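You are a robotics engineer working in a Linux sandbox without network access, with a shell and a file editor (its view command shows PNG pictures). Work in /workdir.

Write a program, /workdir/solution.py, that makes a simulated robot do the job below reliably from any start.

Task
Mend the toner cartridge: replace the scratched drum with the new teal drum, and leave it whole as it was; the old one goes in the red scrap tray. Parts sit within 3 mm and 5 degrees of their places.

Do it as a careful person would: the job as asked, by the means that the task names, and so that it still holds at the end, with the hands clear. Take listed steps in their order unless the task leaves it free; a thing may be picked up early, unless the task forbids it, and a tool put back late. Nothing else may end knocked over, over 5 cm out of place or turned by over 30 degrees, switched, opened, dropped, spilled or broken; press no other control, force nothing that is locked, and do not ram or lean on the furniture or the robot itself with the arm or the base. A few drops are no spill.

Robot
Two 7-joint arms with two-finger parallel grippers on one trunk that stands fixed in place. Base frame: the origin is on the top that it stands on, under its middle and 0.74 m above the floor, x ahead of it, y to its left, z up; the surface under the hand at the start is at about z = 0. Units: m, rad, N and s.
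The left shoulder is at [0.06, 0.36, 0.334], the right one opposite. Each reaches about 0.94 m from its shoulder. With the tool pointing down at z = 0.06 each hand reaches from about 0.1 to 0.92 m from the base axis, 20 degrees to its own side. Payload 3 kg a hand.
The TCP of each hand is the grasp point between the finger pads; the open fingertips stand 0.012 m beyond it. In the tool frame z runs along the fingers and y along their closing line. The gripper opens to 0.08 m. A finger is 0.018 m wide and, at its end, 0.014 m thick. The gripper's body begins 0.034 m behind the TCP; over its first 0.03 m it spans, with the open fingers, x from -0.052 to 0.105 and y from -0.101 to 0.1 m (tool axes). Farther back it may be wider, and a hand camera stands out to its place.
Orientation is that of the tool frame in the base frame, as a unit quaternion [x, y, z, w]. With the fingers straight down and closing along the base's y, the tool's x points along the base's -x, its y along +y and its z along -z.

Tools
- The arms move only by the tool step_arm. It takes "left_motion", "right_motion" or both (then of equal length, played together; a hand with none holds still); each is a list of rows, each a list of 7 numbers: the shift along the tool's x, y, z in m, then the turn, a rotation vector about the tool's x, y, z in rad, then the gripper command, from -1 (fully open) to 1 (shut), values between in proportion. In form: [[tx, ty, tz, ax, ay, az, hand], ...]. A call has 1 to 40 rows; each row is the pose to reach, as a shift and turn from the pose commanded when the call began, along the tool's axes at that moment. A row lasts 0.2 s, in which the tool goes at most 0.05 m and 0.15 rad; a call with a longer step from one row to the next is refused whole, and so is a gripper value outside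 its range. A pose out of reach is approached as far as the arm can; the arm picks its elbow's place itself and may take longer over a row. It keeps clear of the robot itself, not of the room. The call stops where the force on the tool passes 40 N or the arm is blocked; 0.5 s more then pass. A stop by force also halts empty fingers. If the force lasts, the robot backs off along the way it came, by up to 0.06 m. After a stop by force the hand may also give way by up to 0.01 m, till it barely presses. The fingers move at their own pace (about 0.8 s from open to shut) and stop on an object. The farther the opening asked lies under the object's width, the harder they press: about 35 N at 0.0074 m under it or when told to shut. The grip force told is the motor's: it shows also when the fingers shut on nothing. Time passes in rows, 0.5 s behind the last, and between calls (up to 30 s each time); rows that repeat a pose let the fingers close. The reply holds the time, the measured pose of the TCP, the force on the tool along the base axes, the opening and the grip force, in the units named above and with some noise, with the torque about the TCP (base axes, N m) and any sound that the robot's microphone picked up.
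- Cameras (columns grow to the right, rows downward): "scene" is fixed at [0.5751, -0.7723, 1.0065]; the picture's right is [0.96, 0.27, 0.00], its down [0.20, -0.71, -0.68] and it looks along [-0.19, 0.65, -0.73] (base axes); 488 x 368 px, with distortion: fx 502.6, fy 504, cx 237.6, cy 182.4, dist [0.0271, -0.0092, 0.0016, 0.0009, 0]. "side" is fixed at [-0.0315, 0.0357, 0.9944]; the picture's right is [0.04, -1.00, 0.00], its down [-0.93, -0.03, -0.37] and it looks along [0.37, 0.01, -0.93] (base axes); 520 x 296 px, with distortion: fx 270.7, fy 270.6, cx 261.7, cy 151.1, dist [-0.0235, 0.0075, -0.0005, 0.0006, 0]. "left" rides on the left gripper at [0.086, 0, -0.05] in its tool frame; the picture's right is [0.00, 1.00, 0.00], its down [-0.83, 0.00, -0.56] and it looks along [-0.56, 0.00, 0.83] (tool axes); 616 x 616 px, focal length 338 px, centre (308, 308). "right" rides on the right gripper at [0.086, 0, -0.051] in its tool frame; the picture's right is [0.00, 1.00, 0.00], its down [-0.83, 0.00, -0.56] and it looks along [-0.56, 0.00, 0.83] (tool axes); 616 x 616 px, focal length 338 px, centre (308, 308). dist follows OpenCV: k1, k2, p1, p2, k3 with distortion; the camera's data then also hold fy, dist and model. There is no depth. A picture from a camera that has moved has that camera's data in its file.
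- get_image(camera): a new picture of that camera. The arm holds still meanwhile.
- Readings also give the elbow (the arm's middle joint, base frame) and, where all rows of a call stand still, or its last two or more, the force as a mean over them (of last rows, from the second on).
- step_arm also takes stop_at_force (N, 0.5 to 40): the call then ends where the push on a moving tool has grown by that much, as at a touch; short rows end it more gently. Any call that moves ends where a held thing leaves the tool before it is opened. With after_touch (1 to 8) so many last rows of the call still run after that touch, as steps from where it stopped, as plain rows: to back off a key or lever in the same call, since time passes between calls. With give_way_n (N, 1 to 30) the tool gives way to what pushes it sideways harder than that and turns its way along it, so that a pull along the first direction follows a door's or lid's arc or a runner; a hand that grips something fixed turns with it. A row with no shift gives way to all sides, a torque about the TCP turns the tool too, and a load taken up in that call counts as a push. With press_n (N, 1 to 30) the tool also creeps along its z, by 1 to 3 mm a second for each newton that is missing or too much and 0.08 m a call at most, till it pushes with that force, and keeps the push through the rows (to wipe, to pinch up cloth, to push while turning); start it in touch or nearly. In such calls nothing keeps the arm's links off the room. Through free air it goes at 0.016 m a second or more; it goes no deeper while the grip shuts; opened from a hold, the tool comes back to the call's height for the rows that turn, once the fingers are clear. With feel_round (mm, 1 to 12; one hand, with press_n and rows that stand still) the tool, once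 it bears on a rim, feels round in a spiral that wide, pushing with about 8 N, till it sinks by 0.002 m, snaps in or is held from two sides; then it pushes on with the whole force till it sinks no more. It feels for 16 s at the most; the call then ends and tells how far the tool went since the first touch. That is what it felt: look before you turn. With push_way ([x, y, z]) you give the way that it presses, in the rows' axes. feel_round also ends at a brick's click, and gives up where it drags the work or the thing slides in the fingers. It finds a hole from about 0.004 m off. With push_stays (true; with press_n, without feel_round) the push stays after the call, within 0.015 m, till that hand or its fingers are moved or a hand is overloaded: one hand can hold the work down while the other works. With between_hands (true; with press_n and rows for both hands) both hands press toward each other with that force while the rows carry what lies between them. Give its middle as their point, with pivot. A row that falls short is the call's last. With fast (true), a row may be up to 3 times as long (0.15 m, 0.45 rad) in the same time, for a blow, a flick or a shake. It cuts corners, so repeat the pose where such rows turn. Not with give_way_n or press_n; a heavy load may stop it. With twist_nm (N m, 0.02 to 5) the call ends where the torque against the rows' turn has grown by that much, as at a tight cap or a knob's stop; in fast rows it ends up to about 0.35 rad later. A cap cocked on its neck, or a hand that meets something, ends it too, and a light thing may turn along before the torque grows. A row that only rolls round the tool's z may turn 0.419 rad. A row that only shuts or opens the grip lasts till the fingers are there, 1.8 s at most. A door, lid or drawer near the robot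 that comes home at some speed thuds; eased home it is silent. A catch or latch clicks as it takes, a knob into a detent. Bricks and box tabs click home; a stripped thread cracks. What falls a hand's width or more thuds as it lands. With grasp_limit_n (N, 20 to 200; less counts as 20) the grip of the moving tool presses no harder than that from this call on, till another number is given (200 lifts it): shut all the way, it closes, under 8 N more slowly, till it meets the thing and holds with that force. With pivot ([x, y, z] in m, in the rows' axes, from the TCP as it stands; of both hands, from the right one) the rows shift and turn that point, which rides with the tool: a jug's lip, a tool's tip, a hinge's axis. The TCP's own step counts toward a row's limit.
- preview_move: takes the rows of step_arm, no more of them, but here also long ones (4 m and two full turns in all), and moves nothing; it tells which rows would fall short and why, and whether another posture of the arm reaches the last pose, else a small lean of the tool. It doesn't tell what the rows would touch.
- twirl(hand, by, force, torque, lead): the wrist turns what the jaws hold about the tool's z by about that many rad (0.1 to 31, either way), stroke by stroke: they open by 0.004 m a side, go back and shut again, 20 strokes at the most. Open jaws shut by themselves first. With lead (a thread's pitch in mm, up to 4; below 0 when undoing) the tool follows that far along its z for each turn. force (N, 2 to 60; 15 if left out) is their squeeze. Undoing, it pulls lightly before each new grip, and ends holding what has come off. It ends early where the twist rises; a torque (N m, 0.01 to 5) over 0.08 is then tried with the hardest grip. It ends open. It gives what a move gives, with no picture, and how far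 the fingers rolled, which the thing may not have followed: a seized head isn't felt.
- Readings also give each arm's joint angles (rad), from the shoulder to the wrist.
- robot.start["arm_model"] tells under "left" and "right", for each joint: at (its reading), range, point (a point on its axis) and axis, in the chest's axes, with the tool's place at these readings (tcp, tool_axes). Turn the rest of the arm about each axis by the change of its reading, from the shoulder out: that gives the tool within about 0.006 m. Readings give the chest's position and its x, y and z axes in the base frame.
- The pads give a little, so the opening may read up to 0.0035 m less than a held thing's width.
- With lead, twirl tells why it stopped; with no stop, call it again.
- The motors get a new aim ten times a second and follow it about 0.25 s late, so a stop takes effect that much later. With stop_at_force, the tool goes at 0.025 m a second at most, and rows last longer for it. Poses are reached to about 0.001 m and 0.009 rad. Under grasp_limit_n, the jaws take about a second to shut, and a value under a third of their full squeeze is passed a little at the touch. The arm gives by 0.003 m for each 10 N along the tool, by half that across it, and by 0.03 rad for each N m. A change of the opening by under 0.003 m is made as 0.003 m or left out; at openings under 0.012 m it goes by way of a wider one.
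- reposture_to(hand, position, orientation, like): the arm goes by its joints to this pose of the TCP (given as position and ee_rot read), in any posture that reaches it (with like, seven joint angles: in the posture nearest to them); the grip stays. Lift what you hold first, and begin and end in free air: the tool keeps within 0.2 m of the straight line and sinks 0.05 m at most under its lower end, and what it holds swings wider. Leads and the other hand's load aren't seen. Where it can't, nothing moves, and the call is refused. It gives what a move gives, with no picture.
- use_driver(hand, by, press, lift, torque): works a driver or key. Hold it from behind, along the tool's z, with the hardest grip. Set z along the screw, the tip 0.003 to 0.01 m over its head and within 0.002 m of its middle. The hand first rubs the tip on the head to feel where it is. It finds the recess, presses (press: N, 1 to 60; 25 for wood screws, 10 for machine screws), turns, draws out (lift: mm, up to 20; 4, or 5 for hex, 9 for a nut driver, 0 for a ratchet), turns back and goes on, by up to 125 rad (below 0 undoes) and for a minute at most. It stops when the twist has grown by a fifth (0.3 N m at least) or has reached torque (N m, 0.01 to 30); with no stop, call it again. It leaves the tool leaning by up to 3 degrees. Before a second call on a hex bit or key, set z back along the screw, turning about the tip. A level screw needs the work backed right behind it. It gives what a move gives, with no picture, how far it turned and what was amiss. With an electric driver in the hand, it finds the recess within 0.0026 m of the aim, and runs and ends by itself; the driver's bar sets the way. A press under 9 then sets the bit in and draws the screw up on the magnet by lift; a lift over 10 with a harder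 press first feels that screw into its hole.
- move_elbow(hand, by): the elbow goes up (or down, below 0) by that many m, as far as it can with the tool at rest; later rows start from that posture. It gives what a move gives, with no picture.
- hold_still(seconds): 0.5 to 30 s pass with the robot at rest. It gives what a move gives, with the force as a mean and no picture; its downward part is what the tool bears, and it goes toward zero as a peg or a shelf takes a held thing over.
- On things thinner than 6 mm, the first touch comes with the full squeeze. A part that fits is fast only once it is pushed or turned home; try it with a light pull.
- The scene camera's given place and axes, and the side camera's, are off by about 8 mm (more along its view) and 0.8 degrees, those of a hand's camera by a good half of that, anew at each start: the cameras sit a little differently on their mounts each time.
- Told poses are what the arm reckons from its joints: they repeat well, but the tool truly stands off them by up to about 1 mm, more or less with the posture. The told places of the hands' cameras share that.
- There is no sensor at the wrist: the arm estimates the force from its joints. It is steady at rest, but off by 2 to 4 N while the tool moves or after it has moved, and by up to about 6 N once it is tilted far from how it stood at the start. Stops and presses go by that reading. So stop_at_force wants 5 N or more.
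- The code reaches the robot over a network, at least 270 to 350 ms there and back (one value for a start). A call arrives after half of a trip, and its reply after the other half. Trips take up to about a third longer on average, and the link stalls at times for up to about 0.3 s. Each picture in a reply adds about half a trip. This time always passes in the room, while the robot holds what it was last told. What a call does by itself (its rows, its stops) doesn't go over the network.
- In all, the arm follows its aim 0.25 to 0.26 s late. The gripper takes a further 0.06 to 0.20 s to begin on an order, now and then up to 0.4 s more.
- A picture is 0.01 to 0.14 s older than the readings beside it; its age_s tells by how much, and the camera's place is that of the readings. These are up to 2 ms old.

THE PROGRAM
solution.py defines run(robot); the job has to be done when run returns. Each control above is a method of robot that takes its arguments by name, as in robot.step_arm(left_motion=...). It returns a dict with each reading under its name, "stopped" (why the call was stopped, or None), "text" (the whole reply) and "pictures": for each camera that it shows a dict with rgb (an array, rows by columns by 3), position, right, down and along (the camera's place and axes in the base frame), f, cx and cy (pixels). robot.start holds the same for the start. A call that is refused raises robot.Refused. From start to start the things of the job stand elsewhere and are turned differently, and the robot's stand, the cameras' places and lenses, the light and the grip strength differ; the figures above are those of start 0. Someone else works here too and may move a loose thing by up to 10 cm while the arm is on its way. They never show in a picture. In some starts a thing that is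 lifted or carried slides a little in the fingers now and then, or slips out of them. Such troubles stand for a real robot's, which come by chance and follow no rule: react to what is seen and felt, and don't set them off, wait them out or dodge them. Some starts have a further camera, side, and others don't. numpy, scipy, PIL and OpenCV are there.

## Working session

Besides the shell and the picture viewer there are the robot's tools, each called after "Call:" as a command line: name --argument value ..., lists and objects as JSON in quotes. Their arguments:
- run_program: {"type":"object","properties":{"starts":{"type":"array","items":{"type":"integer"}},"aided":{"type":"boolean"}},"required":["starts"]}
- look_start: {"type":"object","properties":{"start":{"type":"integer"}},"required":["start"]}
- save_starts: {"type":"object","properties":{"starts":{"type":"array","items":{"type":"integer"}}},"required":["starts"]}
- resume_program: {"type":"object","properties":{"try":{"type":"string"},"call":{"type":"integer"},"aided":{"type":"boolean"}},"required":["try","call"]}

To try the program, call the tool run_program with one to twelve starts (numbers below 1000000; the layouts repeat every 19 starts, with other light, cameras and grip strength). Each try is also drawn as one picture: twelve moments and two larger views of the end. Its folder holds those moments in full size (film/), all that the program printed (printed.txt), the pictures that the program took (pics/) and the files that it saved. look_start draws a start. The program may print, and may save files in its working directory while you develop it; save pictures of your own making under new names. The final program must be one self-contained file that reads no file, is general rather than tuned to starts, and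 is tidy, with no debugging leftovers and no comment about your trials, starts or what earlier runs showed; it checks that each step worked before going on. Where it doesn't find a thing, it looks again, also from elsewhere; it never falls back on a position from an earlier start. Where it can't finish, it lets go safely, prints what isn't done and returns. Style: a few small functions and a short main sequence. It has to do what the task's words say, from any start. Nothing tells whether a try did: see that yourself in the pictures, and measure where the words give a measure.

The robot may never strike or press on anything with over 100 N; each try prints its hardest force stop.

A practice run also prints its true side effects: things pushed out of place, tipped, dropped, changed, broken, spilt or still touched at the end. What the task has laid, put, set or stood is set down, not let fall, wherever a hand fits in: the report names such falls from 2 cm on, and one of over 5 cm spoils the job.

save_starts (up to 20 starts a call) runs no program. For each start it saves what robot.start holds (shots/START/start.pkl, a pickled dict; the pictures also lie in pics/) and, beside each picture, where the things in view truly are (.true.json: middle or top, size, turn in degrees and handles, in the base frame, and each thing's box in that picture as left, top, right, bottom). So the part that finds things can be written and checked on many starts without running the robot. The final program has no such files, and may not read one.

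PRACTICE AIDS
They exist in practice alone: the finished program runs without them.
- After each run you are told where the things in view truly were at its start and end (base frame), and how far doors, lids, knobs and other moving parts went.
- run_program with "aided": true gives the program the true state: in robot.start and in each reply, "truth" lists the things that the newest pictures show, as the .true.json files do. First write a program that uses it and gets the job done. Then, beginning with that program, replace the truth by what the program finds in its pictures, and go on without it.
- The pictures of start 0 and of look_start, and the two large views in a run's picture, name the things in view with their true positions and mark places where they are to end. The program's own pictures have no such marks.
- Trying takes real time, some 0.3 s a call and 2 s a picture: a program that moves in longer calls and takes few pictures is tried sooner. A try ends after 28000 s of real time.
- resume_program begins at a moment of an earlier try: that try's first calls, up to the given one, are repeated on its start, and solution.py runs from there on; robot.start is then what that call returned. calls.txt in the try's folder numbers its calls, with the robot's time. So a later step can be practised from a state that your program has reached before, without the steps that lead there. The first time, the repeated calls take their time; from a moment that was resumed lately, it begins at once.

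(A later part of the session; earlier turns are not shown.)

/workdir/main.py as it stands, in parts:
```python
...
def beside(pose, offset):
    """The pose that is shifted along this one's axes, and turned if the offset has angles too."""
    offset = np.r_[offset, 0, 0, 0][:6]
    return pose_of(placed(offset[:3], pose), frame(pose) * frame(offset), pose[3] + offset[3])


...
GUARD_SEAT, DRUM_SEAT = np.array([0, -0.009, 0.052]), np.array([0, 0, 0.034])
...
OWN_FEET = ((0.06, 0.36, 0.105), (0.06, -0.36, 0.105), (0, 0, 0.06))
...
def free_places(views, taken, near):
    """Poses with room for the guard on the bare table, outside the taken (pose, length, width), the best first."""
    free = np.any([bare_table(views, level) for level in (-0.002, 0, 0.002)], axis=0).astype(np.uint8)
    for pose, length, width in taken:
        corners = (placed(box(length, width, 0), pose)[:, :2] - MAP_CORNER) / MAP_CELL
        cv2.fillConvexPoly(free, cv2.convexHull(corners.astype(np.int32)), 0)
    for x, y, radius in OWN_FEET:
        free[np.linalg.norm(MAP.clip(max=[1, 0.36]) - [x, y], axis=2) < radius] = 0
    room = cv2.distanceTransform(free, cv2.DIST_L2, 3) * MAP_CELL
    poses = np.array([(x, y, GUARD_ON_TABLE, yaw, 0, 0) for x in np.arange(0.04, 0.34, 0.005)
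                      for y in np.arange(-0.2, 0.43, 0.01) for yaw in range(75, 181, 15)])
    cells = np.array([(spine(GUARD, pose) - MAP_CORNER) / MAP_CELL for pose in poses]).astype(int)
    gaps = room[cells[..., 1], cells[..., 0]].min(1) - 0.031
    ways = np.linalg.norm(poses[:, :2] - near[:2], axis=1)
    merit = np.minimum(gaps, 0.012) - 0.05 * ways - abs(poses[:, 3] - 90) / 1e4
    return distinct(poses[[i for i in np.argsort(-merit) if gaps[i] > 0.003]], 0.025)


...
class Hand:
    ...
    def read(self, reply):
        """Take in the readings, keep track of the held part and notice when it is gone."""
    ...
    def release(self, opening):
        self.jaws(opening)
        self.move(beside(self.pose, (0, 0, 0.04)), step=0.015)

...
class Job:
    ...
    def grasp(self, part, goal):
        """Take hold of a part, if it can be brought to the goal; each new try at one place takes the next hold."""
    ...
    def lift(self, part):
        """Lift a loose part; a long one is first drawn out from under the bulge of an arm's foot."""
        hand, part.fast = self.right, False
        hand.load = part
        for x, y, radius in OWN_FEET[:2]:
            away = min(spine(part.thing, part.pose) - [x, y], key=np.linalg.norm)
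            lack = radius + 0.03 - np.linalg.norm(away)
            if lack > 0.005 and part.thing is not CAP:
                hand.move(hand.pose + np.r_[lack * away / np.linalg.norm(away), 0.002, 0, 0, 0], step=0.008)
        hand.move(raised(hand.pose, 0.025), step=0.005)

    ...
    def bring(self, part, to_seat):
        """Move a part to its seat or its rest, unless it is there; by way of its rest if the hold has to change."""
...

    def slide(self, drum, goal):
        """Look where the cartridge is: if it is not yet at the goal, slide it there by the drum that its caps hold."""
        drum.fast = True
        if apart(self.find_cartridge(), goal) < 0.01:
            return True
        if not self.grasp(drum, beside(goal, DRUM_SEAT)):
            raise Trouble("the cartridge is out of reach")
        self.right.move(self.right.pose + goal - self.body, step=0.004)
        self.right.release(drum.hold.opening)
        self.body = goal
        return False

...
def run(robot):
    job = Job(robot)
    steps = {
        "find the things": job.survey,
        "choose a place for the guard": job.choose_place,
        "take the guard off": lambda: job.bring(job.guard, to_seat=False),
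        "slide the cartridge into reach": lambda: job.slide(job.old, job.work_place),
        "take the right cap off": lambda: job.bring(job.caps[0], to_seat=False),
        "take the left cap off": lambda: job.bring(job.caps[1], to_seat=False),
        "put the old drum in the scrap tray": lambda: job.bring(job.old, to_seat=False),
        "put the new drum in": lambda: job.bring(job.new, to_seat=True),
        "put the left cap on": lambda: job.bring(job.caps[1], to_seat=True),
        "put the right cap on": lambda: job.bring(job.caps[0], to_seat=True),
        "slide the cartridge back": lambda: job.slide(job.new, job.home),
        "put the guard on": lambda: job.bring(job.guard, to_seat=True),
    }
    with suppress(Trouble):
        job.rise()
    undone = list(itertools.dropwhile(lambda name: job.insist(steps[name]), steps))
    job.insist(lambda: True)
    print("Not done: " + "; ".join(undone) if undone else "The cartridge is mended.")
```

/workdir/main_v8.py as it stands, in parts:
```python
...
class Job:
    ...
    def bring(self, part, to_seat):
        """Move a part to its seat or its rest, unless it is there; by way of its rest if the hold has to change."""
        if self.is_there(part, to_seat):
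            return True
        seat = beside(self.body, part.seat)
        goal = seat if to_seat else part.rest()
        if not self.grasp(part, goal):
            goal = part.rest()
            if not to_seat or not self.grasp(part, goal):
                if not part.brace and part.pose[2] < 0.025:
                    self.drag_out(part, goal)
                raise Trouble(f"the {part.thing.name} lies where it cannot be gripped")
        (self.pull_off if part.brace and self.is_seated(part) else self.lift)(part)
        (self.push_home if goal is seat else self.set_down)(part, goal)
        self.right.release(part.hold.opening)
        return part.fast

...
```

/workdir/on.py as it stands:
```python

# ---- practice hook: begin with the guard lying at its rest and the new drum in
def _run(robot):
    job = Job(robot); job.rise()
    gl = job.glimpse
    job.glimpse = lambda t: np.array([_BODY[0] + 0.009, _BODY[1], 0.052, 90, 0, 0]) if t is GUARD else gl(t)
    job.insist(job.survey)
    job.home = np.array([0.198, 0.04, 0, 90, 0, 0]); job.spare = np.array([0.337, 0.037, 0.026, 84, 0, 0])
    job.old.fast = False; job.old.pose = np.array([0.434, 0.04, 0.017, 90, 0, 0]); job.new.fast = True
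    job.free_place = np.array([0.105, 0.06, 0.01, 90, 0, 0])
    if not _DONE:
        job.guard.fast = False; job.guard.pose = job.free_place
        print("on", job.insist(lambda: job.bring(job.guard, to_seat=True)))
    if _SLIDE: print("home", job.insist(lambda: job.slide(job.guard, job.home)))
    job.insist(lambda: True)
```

```bash
cd /workdir; python3 - <<'E'
s=open('main.py').read()
def rep(a,b):
    global s
    assert s.count(a)==1,(s.count(a),a); s=s.replace(a,b)
rep("from under the bulge of an arm's foot.","from under the bulge of the robot's own feet.")
rep("in OWN_FEET[:2]:","in OWN_FEET:")
rep("""    def slide(self, drum, goal):
        \"\"\"Look where the cartridge is: if it is not yet at the goal, slide it there by the drum that its caps hold.\"\"\"
        drum.fast = True
""","""    def slide(self, part, goal):
        \"\"\"Look where the cartridge is: if it is not yet at the goal, slide it there by a part that is fixed in it.\"\"\"
        part.fast = True
""")
rep("self.grasp(drum, beside(goal, DRUM_SEAT))","self.grasp(part, beside(goal, part.seat))")
rep("self.right.release(drum.hold.opening)","self.right.release(part.hold.opening)")
rep("""        "put the guard on": lambda: job.bring(job.guard, to_seat=True),
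""","""        "put the guard on": lambda: job.bring(job.guard, to_seat=True),
        "leave the cartridge in its place": lambda: job.slide(job.guard, job.home),
""")
open('m10.py','w').write(s)
E
awk 'length>120' m10.py; (cat m10.py dev.py on.py; echo "_FALLBACK=False; _BODY=(0.198,0.04); _DONE=False; _SLIDE=True") > solution.py
```

```text
(no output)
```

Call:
resume_program --try "060_start414" --call 268 --aided true

```text
start 414: the program ran to its end; ended at 558 s after 65 calls; force stops 0; side effects: none; picture: runs/062_start414/film.png
truly, at the start (base frame, m): new teal drum middle [0.337, 0.037, 0.026], turned -96.0 degrees; bearing cap middle [0.198, 0.173, 0.046], turned -90.0 degrees; bearing cap middle [0.198, -0.093, 0.046], turned -90.0 degrees; drum guard middle [0.207, 0.04, 0.057], turned -90.0 degrees; scratched drum middle [0.198, 0.04, 0.034], turned -90.0 degrees; tray top [0.438, 0.04, 0.004], turned -90.0 degrees; cartridge leaflet middle [0.597, 0.041, 0.133], turned -91.0 degrees; key chart middle [0.529, -0.41, 0.133], turned -90.0 degrees; red scrap tray middle [0.438, 0.04, 0.015], turned -90.0 degrees; six key cap middle [0.334, -0.208, 0.014], turned -90.0 degrees; lock key cap middle [0.334, -0.25, 0.014], turned -90.0 degrees; point key cap middle [0.334, -0.292, 0.014], turned -90.0 degrees; zero key cap middle [0.292, -0.2, 0.014], turned -90.0 degrees; minus key cap middle [0.292, -0.25, 0.014], turned -90.0 degrees; drum cradle middle [0.337, 0.037, 0.012], turned -96.0 degrees; key drying rack middle [0.296, -0.25, 0.007], turned -90.0 degrees
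truly, at the end (base frame, m): new teal drum middle [0.198, 0.04, 0.034], turned -90.0 degrees; bearing cap middle [0.2, 0.174, 0.046], turned -91.0 degrees; bearing cap middle [0.198, -0.092, 0.046], turned -90.0 degrees; drum guard middle [0.208, 0.041, 0.057], turned -90.0 degrees; scratched drum middle [0.434, 0.04, 0.017], turned -90.0 degrees; tray top [0.438, 0.04, 0.004], turned -90.0 degrees; refilled toner cartridge middle [0.227, 0.041, 0.025], turned -90.0 degrees; drum cradle middle [0.337, 0.037, 0.012], turned -96.0 degrees; red scrap tray middle [0.438, 0.04, 0.015], turned -90.0 degrees; cartridge leaflet middle [0.597, 0.041, 0.133], turned -91.0 degrees; zero key cap middle [0.292, -0.2, 0.014], turned -90.0 degrees; back key cap middle [0.25, -0.208, 0.014], turned -90.0 degrees; six key cap middle [0.334, -0.208, 0.014], turned -90.0 degrees; minus key cap middle [0.292, -0.25, 0.014], turned -90.0 degrees; eight key cap middle [0.25, -0.25, 0.014], turned -90.0 degrees; lock key cap middle [0.334, -0.25, 0.014], turned -90.0 degrees
on True
home True
```

```bash
cd /workdir; python3 lg.py runs/062_start414 28 90 | grep "lift\|push_ho" | cut -c1-170; (cat m10.py dev.py on.py; echo "_FALLBACK=False; _BODY=(0.257,0.033); _DONE=True; _SLIDE=True") > solution.py
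```

```text
51 532s bring>lift>move R [ 90.7 111.1  28.8] e[ 0.2  0.3 -0.5] o13.5 F[-2 -1  1]  G[ 90. 110.  16.] -90/0
52 534s bring>lift>move R [ 90.6 111.   53.5] e[-0.1 -0.1 -0.3] o13.5 F[-1 -1  1]  G[ 90. 110.  41.] -90/0
53 536s bring>push_ho>set_dow>hover>travel>move R [208.4  41.   95.5] e[ 0.4 -0.1  0.3] o13.5 F[-1 -1  2]  G[208.  40.  83.] -90/1
54 537s bring>push_ho>set_dow>hover>move R [207.9  41.1  84.9] e[-0.1 -0.  -0.3] o13.5 F[0 0 1]  G[208.  40.  73.] -90/1
55 542s bring>push_ho>set_dow>feel R [208.   41.5  69.2] e[ 0.   0.4 18. ] o13.5 F[-2 -1  4] heard: snap STOP in row 17  C[200. 174.  46.] -91/0 C[198. -92.  46.] -90/0 G
```

Call:
resume_program --try "060_start414" --call 325 --aided true

```text
start 414: the program ran to its end; ended at 1183 s after 354 calls; force stops 0; side effects: none; picture: runs/063_start414/film.png
truly, at the start (base frame, m): new teal drum middle [0.337, 0.037, 0.026], turned -96.0 degrees; bearing cap middle [0.198, 0.173, 0.046], turned -90.0 degrees; bearing cap middle [0.198, -0.093, 0.046], turned -90.0 degrees; drum guard middle [0.207, 0.04, 0.057], turned -90.0 degrees; scratched drum middle [0.198, 0.04, 0.034], turned -90.0 degrees; tray top [0.438, 0.04, 0.004], turned -90.0 degrees; cartridge leaflet middle [0.597, 0.041, 0.133], turned -91.0 degrees; key chart middle [0.529, -0.41, 0.133], turned -90.0 degrees; red scrap tray middle [0.438, 0.04, 0.015], turned -90.0 degrees; six key cap middle [0.334, -0.208, 0.014], turned -90.0 degrees; lock key cap middle [0.334, -0.25, 0.014], turned -90.0 degrees; point key cap middle [0.334, -0.292, 0.014], turned -90.0 degrees; zero key cap middle [0.292, -0.2, 0.014], turned -90.0 degrees; minus key cap middle [0.292, -0.25, 0.014], turned -90.0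 degrees; drum cradle middle [0.337, 0.037, 0.012], turned -96.0 degrees; key drying rack middle [0.296, -0.25, 0.007], turned -90.0 degrees
truly, at the end (base frame, m): new teal drum middle [0.198, 0.04, 0.034], turned -90.0 degrees; bearing cap middle [0.197, 0.174, 0.046], turned -90.0 degrees; bearing cap middle [0.198, -0.092, 0.046], turned -90.0 degrees; drum guard middle [0.206, 0.041, 0.057], turned -90.0 degrees; scratched drum middle [0.437, 0.041, 0.017], turned -88.0 degrees; tray top [0.444, 0.042, 0.004], turned -88.0 degrees; refilled toner cartridge middle [0.226, 0.041, 0.025], turned -90.0 degrees; drum cradle middle [0.365, 0.043, 0.012], turned -82.0 degrees; red scrap tray middle [0.444, 0.042, 0.015], turned -88.0 degrees; cartridge leaflet middle [0.597, 0.041, 0.133], turned -91.0 degrees; zero key cap middle [0.292, -0.2, 0.014], turned -90.0 degrees; back key cap middle [0.25, -0.208, 0.014], turned -90.0 degrees; six key cap middle [0.334, -0.208, 0.014], turned -90.0 degrees; minus key cap middle [0.292, -0.25, 0.014], turned -90.0 degrees; eight key cap middle [0.25, -0.25, 0.014], turned -90.0 degrees; lock key cap middle [0.334, -0.25, 0.014], turned -90.0 degrees
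Trying again: the new drum is not to be seen
Trying again: the new drum is not to be seen
Trying again: the new drum is not to be seen
Trying again: the new drum is not to be seen
vision 97 new drum None
vision 101 new drum None
vision 105 new drum None
vision 109 new drum None
vision 113 new drum None
Trying again: the new drum is not to be found
Trying again: the new drum is not to be seen
Trying again: the new drum is not to be seen
Trying again: the new drum is not to be seen
Trying again: the new drum is not to be seen
Trying again: the new drum is not to be seen
Trying again: the new drum is not to be seen
Trying again: the new drum is not to be seen
Trying again: the new drum is not to be seen
Trying again: the new drum is not to be seen
vision 297 new drum None
vision 301 new drum None
vision 305 new drum None
vision 309 new drum None
vision 313 new drum None
Trying again: the new drum is not to be found
Trying again: the new drum is not to be seen
home True
```

```bash
cd /workdir; cp main.py solution.py; python3 lg.py runs/063_start414 28 90 | grep "slide" | grep -v OK$ | cut -c1-220
```

```text
(no output)
```

```bash
cd /workdir; cp m10.py main.py; cp m10.py main_v10.py; cp main.py solution.py; python3 -c "import solution"; python3 -m pyflakes solution.py 2>&1 | head; md5sum solution.py
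```

```text
python3.13: No module named pyflakes
9242ef0e9e137bd28aa02b8cc7be8f24  solution.py
```

Call:
run_program --starts '[424,425,426,427,428,429,430,431,432,433,434,435]'

```text
start 424: the program ran to its end; ended at 620 s after 343 calls; force stops 1, the hardest at 40 N; side effects: none; picture: runs/064_start424/film.png
truly, at the start (base frame, m): new teal drum middle [0.23, 0.029, 0.026], turned -93.0 degrees; bearing cap middle [0.098, 0.223, 0.046], turned -90.0 degrees; bearing cap middle [0.098, -0.043, 0.046], turned -90.0 degrees; drum guard middle [0.107, 0.09, 0.057], turned -90.0 degrees; scratched drum middle [0.098, 0.09, 0.034], turned -90.0 degrees; tray top [0.338, 0.09, 0.004], turned -90.0 degrees; cartridge leaflet middle [0.521, 0.089, 0.133], turned -88.0 degrees; red scrap tray middle [0.338, 0.09, 0.015], turned -90.0 degrees
truly, at the end (base frame, m): new teal drum middle [0.094, 0.086, 0.034], turned -90.0 degrees; bearing cap middle [0.095, 0.22, 0.046], turned -91.0 degrees; bearing cap middle [0.093, -0.046, 0.046], turned -90.0 degrees; drum guard middle [0.103, 0.086, 0.057], turned -91.0 degrees; scratched drum middle [0.332, 0.089, 0.017], turned -90.0 degrees; tray top [0.338, 0.09, 0.004], turned -90.0 degrees; red scrap tray middle [0.338, 0.09, 0.015], turned -90.0 degrees; drum cradle middle [0.23, 0.029, 0.012], turned -93.0 degrees; refilled toner cartridge middle [0.123, 0.086, 0.025], turned -91.0 degrees; cartridge leaflet middle [0.521, 0.089, 0.133], turned -88.0 degrees; six key cap middle [0.234, -0.158, 0.014], turned -90.0 degrees; zero key cap middle [0.192, -0.15, 0.014], turned -90.0 degrees; back key cap middle [0.15, -0.158, 0.014], turned -90.0 degrees; lock key cap middle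 [0.234, -0.2, 0.014], turned -90.0 degrees; minus key cap middle [0.192, -0.2, 0.014], turned -90.0 degrees; key drying rack middle [0.196, -0.2, 0.007], turned -90.0 degrees
The cartridge is mended.

start 425: the program ran to its end; ended at 523 s after 308 calls; force stops 0; side effects: none; picture: runs/064_start425/film.png
truly, at the start (base frame, m): new teal drum middle [0.338, 0.066, 0.026], turned -87.0 degrees; bearing cap middle [0.198, 0.173, 0.046], turned -90.0 degrees; bearing cap middle [0.198, -0.093, 0.046], turned -90.0 degrees; drum guard middle [0.207, 0.04, 0.057], turned -90.0 degrees; scratched drum middle [0.198, 0.04, 0.034], turned -90.0 degrees; tray top [0.438, 0.04, 0.004], turned -90.0 degrees; cartridge leaflet middle [0.596, 0.048, 0.133], turned -91.0 degrees; key chart middle [0.529, -0.41, 0.133], turned -90.0 degrees; red scrap tray middle [0.438, 0.04, 0.015], turned -90.0 degrees; six key cap middle [0.334, -0.208, 0.014], turned -90.0 degrees; lock key cap middle [0.334, -0.25, 0.014], turned -90.0 degrees; zero key cap middle [0.292, -0.2, 0.014], turned -90.0 degrees; point key cap middle [0.334, -0.292, 0.014], turned -90.0 degrees; minus key cap middle [0.292, -0.25, 0.014], turned -90.0 degrees; key drying rack middle [0.296, -0.25, 0.007], turned -90.0 degrees; drum cradle middle [0.338, 0.066, 0.012], turned -87.0 degrees
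truly, at the end (base frame, m): new teal drum middle [0.198, 0.04, 0.034], turned -91.0 degrees; bearing cap middle [0.2, 0.174, 0.046], turned -90.0 degrees; bearing cap middle [0.197, -0.092, 0.046], turned -90.0 degrees; drum guard middle [0.207, 0.04, 0.057], turned -91.0 degrees; scratched drum middle [0.433, 0.04, 0.017], turned -90.0 degrees; tray top [0.438, 0.04, 0.004], turned -90.0 degrees; refilled toner cartridge middle [0.227, 0.04, 0.025], turned -91.0 degrees; drum cradle middle [0.338, 0.066, 0.012], turned -86.0 degrees; red scrap tray middle [0.438, 0.04, 0.015], turned -90.0 degrees; cartridge leaflet middle [0.596, 0.048, 0.133], turned -91.0 degrees; zero key cap middle [0.292, -0.2, 0.014], turned -90.0 degrees; back key cap middle [0.25, -0.208, 0.014], turned -90.0 degrees; six key cap middle [0.334, -0.208, 0.014], turned -90.0 degrees; minus key cap middle [0.292, -0.25, 0.014], turned -90.0 degrees; eight key cap middle [0.25, -0.25, 0.014], turned -90.0 degrees; lock key cap middle [0.334, -0.25, 0.014], turned -90.0 degrees
Trying again: the old drum slipped out of the fingers
The cartridge is mended.

start 426: the program ran to its end; ended at 486 s after 278 calls; force stops 0; side effects: none; picture: runs/064_start426/film.png
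truly, at the start (base frame, m): new teal drum middle [0.347, 0.104, 0.026], turned -90.0 degrees; bearing cap middle [0.198, 0.173, 0.046], turned -90.0 degrees; bearing cap middle [0.198, -0.093, 0.046], turned -90.0 degrees; drum guard middle [0.207, 0.04, 0.057], turned -90.0 degrees; scratched drum middle [0.198, 0.04, 0.034], turned -90.0 degrees; tray top [0.438, 0.04, 0.004], turned -90.0 degrees; cartridge leaflet middle [0.604, 0.067, 0.133], turned -92.0 degrees; red scrap tray middle [0.438, 0.04, 0.015], turned -90.0 degrees; six key cap middle [0.334, -0.208, 0.014], turned -90.0 degrees; key chart middle [0.529, -0.41, 0.133], turned -90.0 degrees; lock key cap middle [0.334, -0.25, 0.014], turned -90.0 degrees; zero key cap middle [0.292, -0.2, 0.014], turned -90.0 degrees; point key cap middle [0.334, -0.292, 0.014], turned -90.0 degrees; drum cradle middle [0.347, 0.104, 0.012], turned -90.0 degrees; minus key cap middle [0.292, -0.25, 0.014], turned -90.0 degrees; key drying rack middle [0.296, -0.25, 0.007], turned -90.0 degrees
truly, at the end (base frame, m): new teal drum middle [0.196, 0.039, 0.034], turned -90.0 degrees; bearing cap middle [0.195, 0.173, 0.046], turned -90.0 degrees; bearing cap middle [0.196, -0.093, 0.046], turned -90.0 degrees; drum guard middle [0.205, 0.04, 0.057], turned -90.0 degrees; scratched drum middle [0.434, 0.04, 0.017], turned -90.0 degrees; tray top [0.438, 0.04, 0.004], turned -90.0 degrees; refilled toner cartridge middle [0.224, 0.04, 0.025], turned -90.0 degrees; drum cradle middle [0.348, 0.104, 0.012], turned -90.0 degrees; red scrap tray middle [0.438, 0.04, 0.015], turned -90.0 degrees; cartridge leaflet middle [0.604, 0.067, 0.133], turned -92.0 degrees; zero key cap middle [0.292, -0.2, 0.014], turned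 -90.0 degrees; back key cap middle [0.25, -0.208, 0.014], turned -90.0 degrees; six key cap middle [0.334, -0.208, 0.014], turned -90.0 degrees; minus key cap middle [0.292, -0.25, 0.014], turned -90.0 degrees; eight key cap middle [0.25, -0.25, 0.014], turned -90.0 degrees; lock key cap middle [0.334, -0.25, 0.014], turned -90.0 degrees
The cartridge is mended.

start 427: the program ran to its end; ended at 533 s after 303 calls; force stops 0; side effects: none; picture: runs/064_start427/film.png
truly, at the start (base frame, m): new teal drum middle [0.328, 0.076, 0.026], turned -87.0 degrees; bearing cap middle [0.198, 0.173, 0.046], turned -90.0 degrees; bearing cap middle [0.198, -0.093, 0.046], turned -90.0 degrees; drum guard middle [0.207, 0.04, 0.057], turned -90.0 degrees; scratched drum middle [0.198, 0.04, 0.034], turned -90.0 degrees; tray top [0.438, 0.04, 0.004], turned -90.0 degrees; cartridge leaflet middle [0.616, 0.098, 0.133], turned -88.0 degrees; key chart middle [0.529, -0.41, 0.133], turned -90.0 degrees; six key cap middle [0.334, -0.208, 0.014], turned -90.0 degrees; red scrap tray middle [0.438, 0.04, 0.015], turned -90.0 degrees; lock key cap middle [0.334, -0.25, 0.014], turned -90.0 degrees; drum cradle middle [0.328, 0.076, 0.012], turned -87.0 degrees; point key cap middle [0.334, -0.292, 0.014], turned -90.0 degrees; zero key cap middle [0.292, -0.2, 0.014], turned -90.0 degrees; minus key cap middle [0.292, -0.25, 0.014], turned -90.0 degrees; key drying rack middle [0.296, -0.25, 0.007], turned -90.0 degrees
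truly, at the end (base frame, m): new teal drum middle [0.192, 0.04, 0.034], turned -90.0 degrees; bearing cap middle [0.192, 0.173, 0.046], turned -90.0 degrees; bearing cap middle [0.192, -0.093, 0.046], turned -90.0 degrees; drum guard middle [0.201, 0.04, 0.057], turned -90.0 degrees; scratched drum middle [0.433, 0.04, 0.017], turned -90.0 degrees; tray top [0.438, 0.04, 0.004], turned -90.0 degrees; refilled toner cartridge middle [0.221, 0.04, 0.025], turned -90.0 degrees; drum cradle middle [0.328, 0.076, 0.012], turned -87.0 degrees; red scrap tray middle [0.438, 0.04, 0.015], turned -90.0 degrees; cartridge leaflet middle [0.616, 0.098, 0.133], turned -88.0 degrees; zero key cap middle [0.292, -0.2, 0.014], turned -90.0 degrees; back key cap middle [0.25, -0.208, 0.014], turned -90.0 degrees; six key cap middle [0.334, -0.208, 0.014], turned -90.0 degrees; minus key cap middle [0.292, -0.25, 0.014], turned -90.0 degrees; eight key cap middle [0.25, -0.25, 0.014], turned -90.0 degrees; lock key cap middle [0.334, -0.25, 0.014], turned -90.0 degrees
The cartridge is mended.

start 428: the program ran to its end; ended at 545 s after 308 calls; force stops 0; side effects: none; picture: runs/064_start428/film.png
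truly, at the start (base frame, m): new teal drum middle [0.335, 0.1, 0.026], turned -96.0 degrees; bearing cap middle [0.198, 0.273, 0.046], turned -90.0 degrees; bearing cap middle [0.198, 0.007, 0.046], turned -90.0 degrees; drum guard middle [0.207, 0.14, 0.057], turned -90.0 degrees; scratched drum middle [0.198, 0.14, 0.034], turned -90.0 degrees; tray top [0.438, 0.14, 0.004], turned -90.0 degrees; cartridge leaflet middle [0.624, 0.143, 0.133], turned -89.0 degrees; red scrap tray middle [0.438, 0.14, 0.015], turned -90.0 degrees; six key cap middle [0.334, -0.108, 0.014], turned -90.0 degrees; key chart middle [0.529, -0.31, 0.133], turned -90.0 degrees; drum cradle middle [0.335, 0.1, 0.012], turned -96.0 degrees; lock key cap middle [0.334, -0.15, 0.014], turned -90.0 degrees; zero key cap middle [0.292, -0.1, 0.014], turned -90.0 degrees; point key cap middle [0.334, -0.192, 0.014], turned -90.0 degrees; minus key cap middle [0.292, -0.15, 0.014], turned -90.0 degrees; key drying rack middle [0.296, -0.15, 0.007], turned -90.0 degrees
truly, at the end (base frame, m): new teal drum middle [0.196, 0.141, 0.034], turned -90.0 degrees; bearing cap middle [0.196, 0.273, 0.046], turned -90.0 degrees; bearing cap middle [0.196, 0.007, 0.046], turned -90.0 degrees; drum guard middle [0.205, 0.14, 0.057], turned -90.0 degrees; scratched drum middle [0.434, 0.14, 0.017], turned -90.0 degrees; tray top [0.438, 0.14, 0.004], turned -90.0 degrees; refilled toner cartridge middle [0.224, 0.14, 0.025], turned -90.0 degrees; drum cradle middle [0.335, 0.1, 0.012], turned -96.0 degrees; zero key cap middle [0.292, -0.1, 0.014], turned -90.0 degrees; red scrap tray middle [0.438, 0.14, 0.015], turned -90.0 degrees; back key cap middle [0.25, -0.108, 0.014], turned -90.0 degrees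; six key cap middle [0.334, -0.108, 0.014], turned -90.0 degrees; minus key cap middle [0.292, -0.15, 0.014], turned -90.0 degrees; eight key cap middle [0.25, -0.15, 0.014], turned -90.0 degrees; lock key cap middle [0.334, -0.15, 0.014], turned -90.0 degrees; key drying rack middle [0.296, -0.15, 0.007], turned -90.0 degrees
The cartridge is mended.

start 429: the program ran to its end; ended at 484 s after 280 calls; force stops 0; side effects: none; picture: runs/064_start429/film.png
truly, at the start (base frame, m): new teal drum middle [0.33, 0.116, 0.026], turned -96.0 degrees; bearing cap middle [0.198, 0.173, 0.046], turned -90.0 degrees; bearing cap middle [0.198, -0.093, 0.046], turned -90.0 degrees; drum guard middle [0.207, 0.04, 0.057], turned -90.0 degrees; scratched drum middle [0.198, 0.04, 0.034], turned -90.0 degrees; tray top [0.438, 0.04, 0.004], turned -90.0 degrees; cartridge leaflet middle [0.593, 0.062, 0.133], turned -90.0 degrees; red scrap tray middle [0.438, 0.04, 0.015], turned -90.0 degrees; key chart middle [0.529, -0.41, 0.133], turned -90.0 degrees; six key cap middle [0.334, -0.208, 0.014], turned -90.0 degrees; drum cradle middle [0.33, 0.116, 0.012], turned -96.0 degrees; lock key cap middle [0.334, -0.25, 0.014], turned -90.0 degrees; zero key cap middle [0.292, -0.2, 0.014], turned -90.0 degrees; point key cap middle [0.334, -0.292, 0.014], turned -90.0 degrees; minus key cap middle [0.292, -0.25, 0.014], turned -90.0 degrees; key drying rack middle [0.296, -0.25, 0.007], turned -90.0 degrees
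truly, at the end (base frame, m): new teal drum middle [0.197, 0.04, 0.034], turned -90.0 degrees; bearing cap middle [0.197, 0.174, 0.046], turned -90.0 degrees; bearing cap middle [0.195, -0.092, 0.046], turned -90.0 degrees; drum guard middle [0.205, 0.041, 0.057], turned -90.0 degrees; scratched drum middle [0.433, 0.04, 0.017], turned -90.0 degrees; tray top [0.438, 0.04, 0.004], turned -90.0 degrees; refilled toner cartridge middle [0.225, 0.041, 0.025], turned -90.0 degrees; drum cradle middle [0.33, 0.116, 0.012], turned -96.0 degrees; red scrap tray middle [0.438, 0.04, 0.015], turned -90.0 degrees; cartridge leaflet middle [0.595, 0.062, 0.133], turned -90.0 degrees; zero key cap middle [0.292, -0.2, 0.014], turned -90.0 degrees; back key cap middle [0.25, -0.208, 0.014], turned -90.0 degrees; six key cap middle [0.334, -0.208, 0.014], turned -90.0 degrees; minus key cap middle [0.292, -0.25, 0.014], turned -90.0 degrees; eight key cap middle [0.25, -0.25, 0.014], turned -90.0 degrees; lock key cap middle [0.334, -0.25, 0.014], turned -90.0 degrees
The cartridge is mended.

start 430: the program ran to its end; ended at 473 s after 276 calls; force stops 0; side effects: none; picture: runs/064_start430/film.png
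truly, at the start (base frame, m): new teal drum middle [0.279, -0.025, 0.026], turned -94.0 degrees; bearing cap middle [0.148, 0.173, 0.046], turned -90.0 degrees; bearing cap middle [0.148, -0.093, 0.046], turned -90.0 degrees; drum guard middle [0.157, 0.04, 0.057], turned -90.0 degrees; scratched drum middle [0.148, 0.04, 0.034], turned -90.0 degrees; tray top [0.388, 0.04, 0.004], turned -90.0 degrees; cartridge leaflet middle [0.556, 0.139, 0.133], turned -87.0 degrees; red scrap tray middle [0.388, 0.04, 0.015], turned -90.0 degrees; key chart middle [0.479, -0.41, 0.133], turned -90.0 degrees; six key cap middle [0.284, -0.208, 0.014], turned -90.0 degrees; drum cradle middle [0.279, -0.025, 0.012], turned -94.0 degrees; lock key cap middle [0.284, -0.25, 0.014], turned -90.0 degrees; zero key cap middle [0.242, -0.2, 0.014], turned -90.0 degrees; point key cap middle [0.284, -0.292, 0.014], turned -90.0 degrees; minus key cap middle [0.242, -0.25, 0.014], turned -90.0 degrees; key drying rack middle [0.246, -0.25, 0.007], turned -90.0 degrees
truly, at the end (base frame, m): new teal drum middle [0.151, 0.043, 0.034], turned -90.0 degrees; bearing cap middle [0.15, 0.175, 0.046], turned -90.0 degrees; bearing cap middle [0.152, -0.091, 0.046], turned -90.0 degrees; drum guard middle [0.16, 0.042, 0.057], turned -90.0 degrees; scratched drum middle [0.384, 0.04, 0.017], turned -90.0 degrees; tray top [0.388, 0.04, 0.004], turned -90.0 degrees; refilled toner cartridge middle [0.18, 0.042, 0.025], turned -90.0 degrees; drum cradle middle [0.281, -0.025, 0.012], turned -94.0 degrees; red scrap tray middle [0.388, 0.04, 0.015], turned -90.0 degrees; cartridge leaflet middle [0.556, 0.139, 0.133], turned -87.0 degrees; zero key cap middle [0.242, -0.2, 0.014], turned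 -90.0 degrees; six key cap middle [0.284, -0.208, 0.014], turned -90.0 degrees; back key cap middle [0.2, -0.208, 0.014], turned -90.0 degrees; lock key cap middle [0.284, -0.25, 0.014], turned -90.0 degrees; minus key cap middle [0.242, -0.25, 0.014], turned -90.0 degrees; eight key cap middle [0.2, -0.25, 0.014], turned -90.0 degrees
The cartridge is mended.

start 431: the program ran to its end; ended at 528 s after 299 calls; force stops 1, the hardest at 46 N; side effects: none; picture: runs/064_start431/film.png
truly, at the start (base frame, m): new teal drum middle [0.117, 0.003, 0.013], turned -96.0 degrees; bearing cap middle [0.198, 0.173, 0.046], turned -90.0 degrees; bearing cap middle [0.198, -0.093, 0.046], turned -90.0 degrees; drum guard middle [0.207, 0.04, 0.057], turned -90.0 degrees; scratched drum middle [0.198, 0.04, 0.034], turned -90.0 degrees; tray top [0.438, 0.04, 0.004], turned -90.0 degrees; cartridge leaflet middle [0.601, 0.091, 0.133], turned -92.0 degrees; red scrap tray middle [0.438, 0.04, 0.015], turned -90.0 degrees; six key cap middle [0.334, -0.208, 0.014], turned -90.0 degrees; lock key cap middle [0.334, -0.25, 0.014], turned -90.0 degrees; zero key cap middle [0.292, -0.2, 0.014], turned -90.0 degrees; drum cradle middle [0.338, 0.04, 0.012], turned -90.0 degrees; minus key cap middle [0.292, -0.25, 0.014], turned -90.0 degrees; point key cap middle [0.334, -0.292, 0.014], turned -90.0 degrees; key drying rack middle [0.296, -0.25, 0.007], turned -90.0 degrees; back key cap middle [0.25, -0.208, 0.014], turned -90.0 degrees
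truly, at the end (base frame, m): new teal drum middle [0.192, 0.041, 0.034], turned -90.0 degrees; bearing cap middle [0.192, 0.174, 0.046], turned -89.0 degrees; bearing cap middle [0.193, -0.092, 0.046], turned -89.0 degrees; drum guard middle [0.202, 0.041, 0.057], turned -90.0 degrees; scratched drum middle [0.433, 0.04, 0.017], turned -90.0 degrees; tray top [0.438, 0.04, 0.004], turned -90.0 degrees; refilled toner cartridge middle [0.221, 0.041, 0.025], turned -90.0 degrees; drum cradle middle [0.338, 0.04, 0.012], turned -90.0 degrees; red scrap tray middle [0.438, 0.04, 0.015], turned -90.0 degrees; cartridge leaflet middle [0.601, 0.091, 0.133], turned -92.0 degrees; zero key cap middle [0.292, -0.2, 0.014], turned -90.0 degrees; back key cap middle [0.25, -0.208, 0.014], turned -90.0 degrees; six key cap middle [0.334, -0.208, 0.014], turned -90.0 degrees; minus key cap middle [0.292, -0.25, 0.014], turned -90.0 degrees; eight key cap middle [0.25, -0.25, 0.014], turned -90.0 degrees; lock key cap middle [0.334, -0.25, 0.014], turned -90.0 degrees
Trying again: the new drum slipped out of the fingers
The cartridge is mended.

start 432: the program ran to its end; ended at 505 s after 282 calls; force stops 0; side effects: none; picture: runs/064_start432/film.png
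truly, at the start (base frame, m): new teal drum middle [0.275, 0.048, 0.026], turned -92.0 degrees; bearing cap middle [0.148, 0.173, 0.046], turned -90.0 degrees; bearing cap middle [0.148, -0.093, 0.046], turned -90.0 degrees; drum guard middle [0.157, 0.04, 0.057], turned -90.0 degrees; scratched drum middle [0.148, 0.04, 0.034], turned -90.0 degrees; tray top [0.388, 0.04, 0.004], turned -90.0 degrees; cartridge leaflet middle [0.566, 0.035, 0.133], turned -90.0 degrees; red scrap tray middle [0.388, 0.04, 0.015], turned -90.0 degrees; key chart middle [0.479, -0.41, 0.133], turned -90.0 degrees; six key cap middle [0.284, -0.208, 0.014], turned -90.0 degrees; lock key cap middle [0.284, -0.25, 0.014], turned -90.0 degrees; point key cap middle [0.284, -0.292, 0.014], turned -90.0 degrees; zero key cap middle [0.242, -0.2, 0.014], turned -90.0 degrees; drum cradle middle [0.275, 0.048, 0.012], turned -92.0 degrees
truly, at the end (base frame, m): new teal drum middle [0.148, 0.04, 0.034], turned -90.0 degrees; bearing cap middle [0.148, 0.173, 0.046], turned -90.0 degrees; bearing cap middle [0.147, -0.093, 0.046], turned -90.0 degrees; drum guard middle [0.157, 0.04, 0.057], turned -90.0 degrees; scratched drum middle [0.383, 0.04, 0.017], turned -90.0 degrees; tray top [0.388, 0.04, 0.004], turned -90.0 degrees; refilled toner cartridge middle [0.176, 0.04, 0.025], turned -90.0 degrees; drum cradle middle [0.275, 0.048, 0.012], turned -92.0 degrees; red scrap tray middle [0.388, 0.04, 0.015], turned -90.0 degrees; cartridge leaflet middle [0.566, 0.035, 0.133], turned -90.0 degrees; zero key cap middle [0.242, -0.2, 0.014], turned -90.0 degrees; six key cap middle [0.284, -0.208, 0.014], turned -90.0 degrees; back key cap middle [0.2, -0.208, 0.014], turned -90.0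 degrees; lock key cap middle [0.284, -0.25, 0.014], turned -90.0 degrees; minus key cap middle [0.242, -0.25, 0.014], turned -90.0 degrees; eight key cap middle [0.2, -0.25, 0.014], turned -90.0 degrees
The cartridge is mended.

start 433: the program ran to its end; ended at 483 s after 278 calls; force stops 0; side effects: none; picture: runs/064_start433/film.png
truly, at the start (base frame, m): new teal drum middle [0.337, 0.037, 0.026], turned -96.0 degrees; bearing cap middle [0.198, 0.173, 0.046], turned -90.0 degrees; bearing cap middle [0.198, -0.093, 0.046], turned -90.0 degrees; drum guard middle [0.207, 0.04, 0.057], turned -90.0 degrees; scratched drum middle [0.198, 0.04, 0.034], turned -90.0 degrees; tray top [0.438, 0.04, 0.004], turned -90.0 degrees; six key cap middle [0.334, -0.208, 0.014], turned -90.0 degrees; lock key cap middle [0.334, -0.25, 0.014], turned -90.0 degrees; cartridge leaflet middle [0.597, 0.041, 0.133], turned -91.0 degrees; zero key cap middle [0.292, -0.2, 0.014], turned -90.0 degrees; point key cap middle [0.334, -0.292, 0.014], turned -90.0 degrees; minus key cap middle [0.292, -0.25, 0.014], turned -90.0 degrees; red scrap tray middle [0.438, 0.04, 0.015], turned -90.0 degrees; key drying rack middle [0.296, -0.25, 0.007], turned -90.0 degrees; key chart middle [0.529, -0.41, 0.133], turned -90.0 degrees; back key cap middle [0.25, -0.208, 0.014], turned -90.0 degrees
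truly, at the end (base frame, m): new teal drum middle [0.196, 0.041, 0.034], turned -90.0 degrees; bearing cap middle [0.196, 0.174, 0.046], turned -90.0 degrees; bearing cap middle [0.196, -0.092, 0.046], turned -90.0 degrees; drum guard middle [0.205, 0.041, 0.057], turned -90.0 degrees; scratched drum middle [0.433, 0.041, 0.017], turned -90.0 degrees; tray top [0.438, 0.04, 0.004], turned -90.0 degrees; refilled toner cartridge middle [0.224, 0.041, 0.025], turned -90.0 degrees; drum cradle middle [0.337, 0.037, 0.012], turned -96.0 degrees; red scrap tray middle [0.438, 0.04, 0.015], turned -90.0 degrees; cartridge leaflet middle [0.597, 0.041, 0.133], turned -91.0 degrees; zero key cap middle [0.292, -0.2, 0.014], turned -90.0 degrees; back key cap middle [0.25, -0.208, 0.014], turned -90.0 degrees; six key cap middle [0.334, -0.208, 0.014], turned -90.0 degrees; minus key cap middle [0.292, -0.25, 0.014], turned -90.0 degrees; eight key cap middle [0.25, -0.25, 0.014], turned -90.0 degrees; lock key cap middle [0.334, -0.25, 0.014], turned -90.0 degrees
The cartridge is mended.

start 434: the program ran to its end; ended at 480 s after 276 calls; force stops 0; side effects: none; picture: runs/064_start434/film.png
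truly, at the start (base frame, m): new teal drum middle [0.341, 0.037, 0.026], turned -95.0 degrees; bearing cap middle [0.198, 0.173, 0.046], turned -90.0 degrees; bearing cap middle [0.198, -0.093, 0.046], turned -90.0 degrees; drum guard middle [0.207, 0.04, 0.057], turned -90.0 degrees; scratched drum middle [0.198, 0.04, 0.034], turned -90.0 degrees; tray top [0.438, 0.04, 0.004], turned -90.0 degrees; cartridge leaflet middle [0.62, 0.056, 0.133], turned -92.0 degrees; key chart middle [0.529, -0.41, 0.133], turned -90.0 degrees; six key cap middle [0.334, -0.208, 0.014], turned -90.0 degrees; red scrap tray middle [0.438, 0.04, 0.015], turned -90.0 degrees; lock key cap middle [0.334, -0.25, 0.014], turned -90.0 degrees; point key cap middle [0.334, -0.292, 0.014], turned -90.0 degrees; zero key cap middle [0.292, -0.2, 0.014], turned -90.0 degrees; minus key cap middle [0.292, -0.25, 0.014], turned -90.0 degrees; key drying rack middle [0.296, -0.25, 0.007], turned -90.0 degrees; drum cradle middle [0.341, 0.037, 0.012], turned -95.0 degrees
truly, at the end (base frame, m): new teal drum middle [0.196, 0.041, 0.034], turned -90.0 degrees; bearing cap middle [0.197, 0.174, 0.046], turned -90.0 degrees; bearing cap middle [0.195, -0.092, 0.046], turned -90.0 degrees; drum guard middle [0.205, 0.041, 0.057], turned -90.0 degrees; scratched drum middle [0.434, 0.04, 0.017], turned -90.0 degrees; tray top [0.438, 0.04, 0.004], turned -90.0 degrees; refilled toner cartridge middle [0.225, 0.041, 0.025], turned -90.0 degrees; drum cradle middle [0.341, 0.037, 0.012], turned -95.0 degrees; red scrap tray middle [0.438, 0.04, 0.015], turned -90.0 degrees; cartridge leaflet middle [0.62, 0.056, 0.133], turned -92.0 degrees; zero key cap middle [0.292, -0.2, 0.014], turned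 -90.0 degrees; back key cap middle [0.25, -0.208, 0.014], turned -90.0 degrees; six key cap middle [0.334, -0.208, 0.014], turned -90.0 degrees; minus key cap middle [0.292, -0.25, 0.014], turned -90.0 degrees; eight key cap middle [0.25, -0.25, 0.014], turned -90.0 degrees; lock key cap middle [0.334, -0.25, 0.014], turned -90.0 degrees
The cartridge is mended.

start 435: the program ran to its end; ended at 543 s after 308 calls; force stops 0; side effects: none; picture: runs/064_start435/film.png
truly, at the start (base frame, m): new teal drum middle [0.347, 0.126, 0.026], turned -89.0 degrees; bearing cap middle [0.198, 0.273, 0.046], turned -90.0 degrees; bearing cap middle [0.198, 0.007, 0.046], turned -90.0 degrees; drum guard middle [0.207, 0.14, 0.057], turned -90.0 degrees; scratched drum middle [0.198, 0.14, 0.034], turned -90.0 degrees; tray top [0.438, 0.14, 0.004], turned -90.0 degrees; cartridge leaflet middle [0.6, 0.177, 0.133], turned -89.0 degrees; red scrap tray middle [0.438, 0.14, 0.015], turned -90.0 degrees; drum cradle middle [0.347, 0.126, 0.012], turned -89.0 degrees; six key cap middle [0.334, -0.108, 0.014], turned -90.0 degrees; zero key cap middle [0.292, -0.1, 0.014], turned -90.0 degrees; lock key cap middle [0.334, -0.15, 0.014], turned -90.0 degrees; minus key cap middle [0.292, -0.15, 0.014], turned -90.0 degrees; point key cap middle [0.334, -0.192, 0.014], turned -90.0 degrees; refilled toner cartridge middle [0.227, 0.14, 0.025], turned -90.0 degrees; key drying rack middle [0.296, -0.15, 0.007], turned -90.0 degrees
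truly, at the end (base frame, m): new teal drum middle [0.198, 0.14, 0.034], turned -90.0 degrees; bearing cap middle [0.199, 0.272, 0.046], turned -90.0 degrees; bearing cap middle [0.197, 0.006, 0.046], turned -90.0 degrees; drum guard middle [0.207, 0.139, 0.057], turned -90.0 degrees; scratched drum middle [0.434, 0.139, 0.017], turned -90.0 degrees; tray top [0.438, 0.14, 0.004], turned -90.0 degrees; refilled toner cartridge middle [0.227, 0.139, 0.025], turned -90.0 degrees; drum cradle middle [0.347, 0.126, 0.012], turned -89.0 degrees; zero key cap middle [0.292, -0.1, 0.014], turned -90.0 degrees; red scrap tray middle [0.438, 0.14, 0.015], turned -90.0 degrees; back key cap middle [0.25, -0.108, 0.014], turned -90.0 degrees; six key cap middle [0.334, -0.108, 0.014], turned -90.0 degrees; minus key cap middle [0.292, -0.15, 0.014], turned -90.0 degrees; eight key cap middle [0.25, -0.15, 0.014], turned -90.0 degrees; lock key cap middle [0.334, -0.15, 0.014], turned -90.0 degrees; key drying rack middle [0.296, -0.15, 0.007], turned -90.0 degrees
The cartridge is mended.
```

```bash
cd /workdir && md5sum solution.py main.py main_v10.py && wc -l solution.py && ls runs | tail -15 && ls runs/064_start431 && python3 -c "import ast;ast.parse(open('solution.py').read());print('ok')" && grep -n -i -E "open\(|pickle|truth|imwrite|\.save\(|start [0-9]|trial" solution.py
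```

```text
9242ef0e9e137bd28aa02b8cc7be8f24  solution.py
9242ef0e9e137bd28aa02b8cc7be8f24  main.py
9242ef0e9e137bd28aa02b8cc7be8f24  main_v10.py
808 solution.py
061_start414
062_start414
063_start414
064_start424
064_start425
064_start426
064_start427
064_start428
064_start429
064_start430
064_start431
064_start432
064_start433
064_start434
064_start435
calls.txt
film
film.png
pics
printed.txt
solution.py
ok
297:        def misses(trial):
298:            return np.concatenate([((view.pixels(placed(points, trial)) - edge) * normals).sum(1) * clear
```

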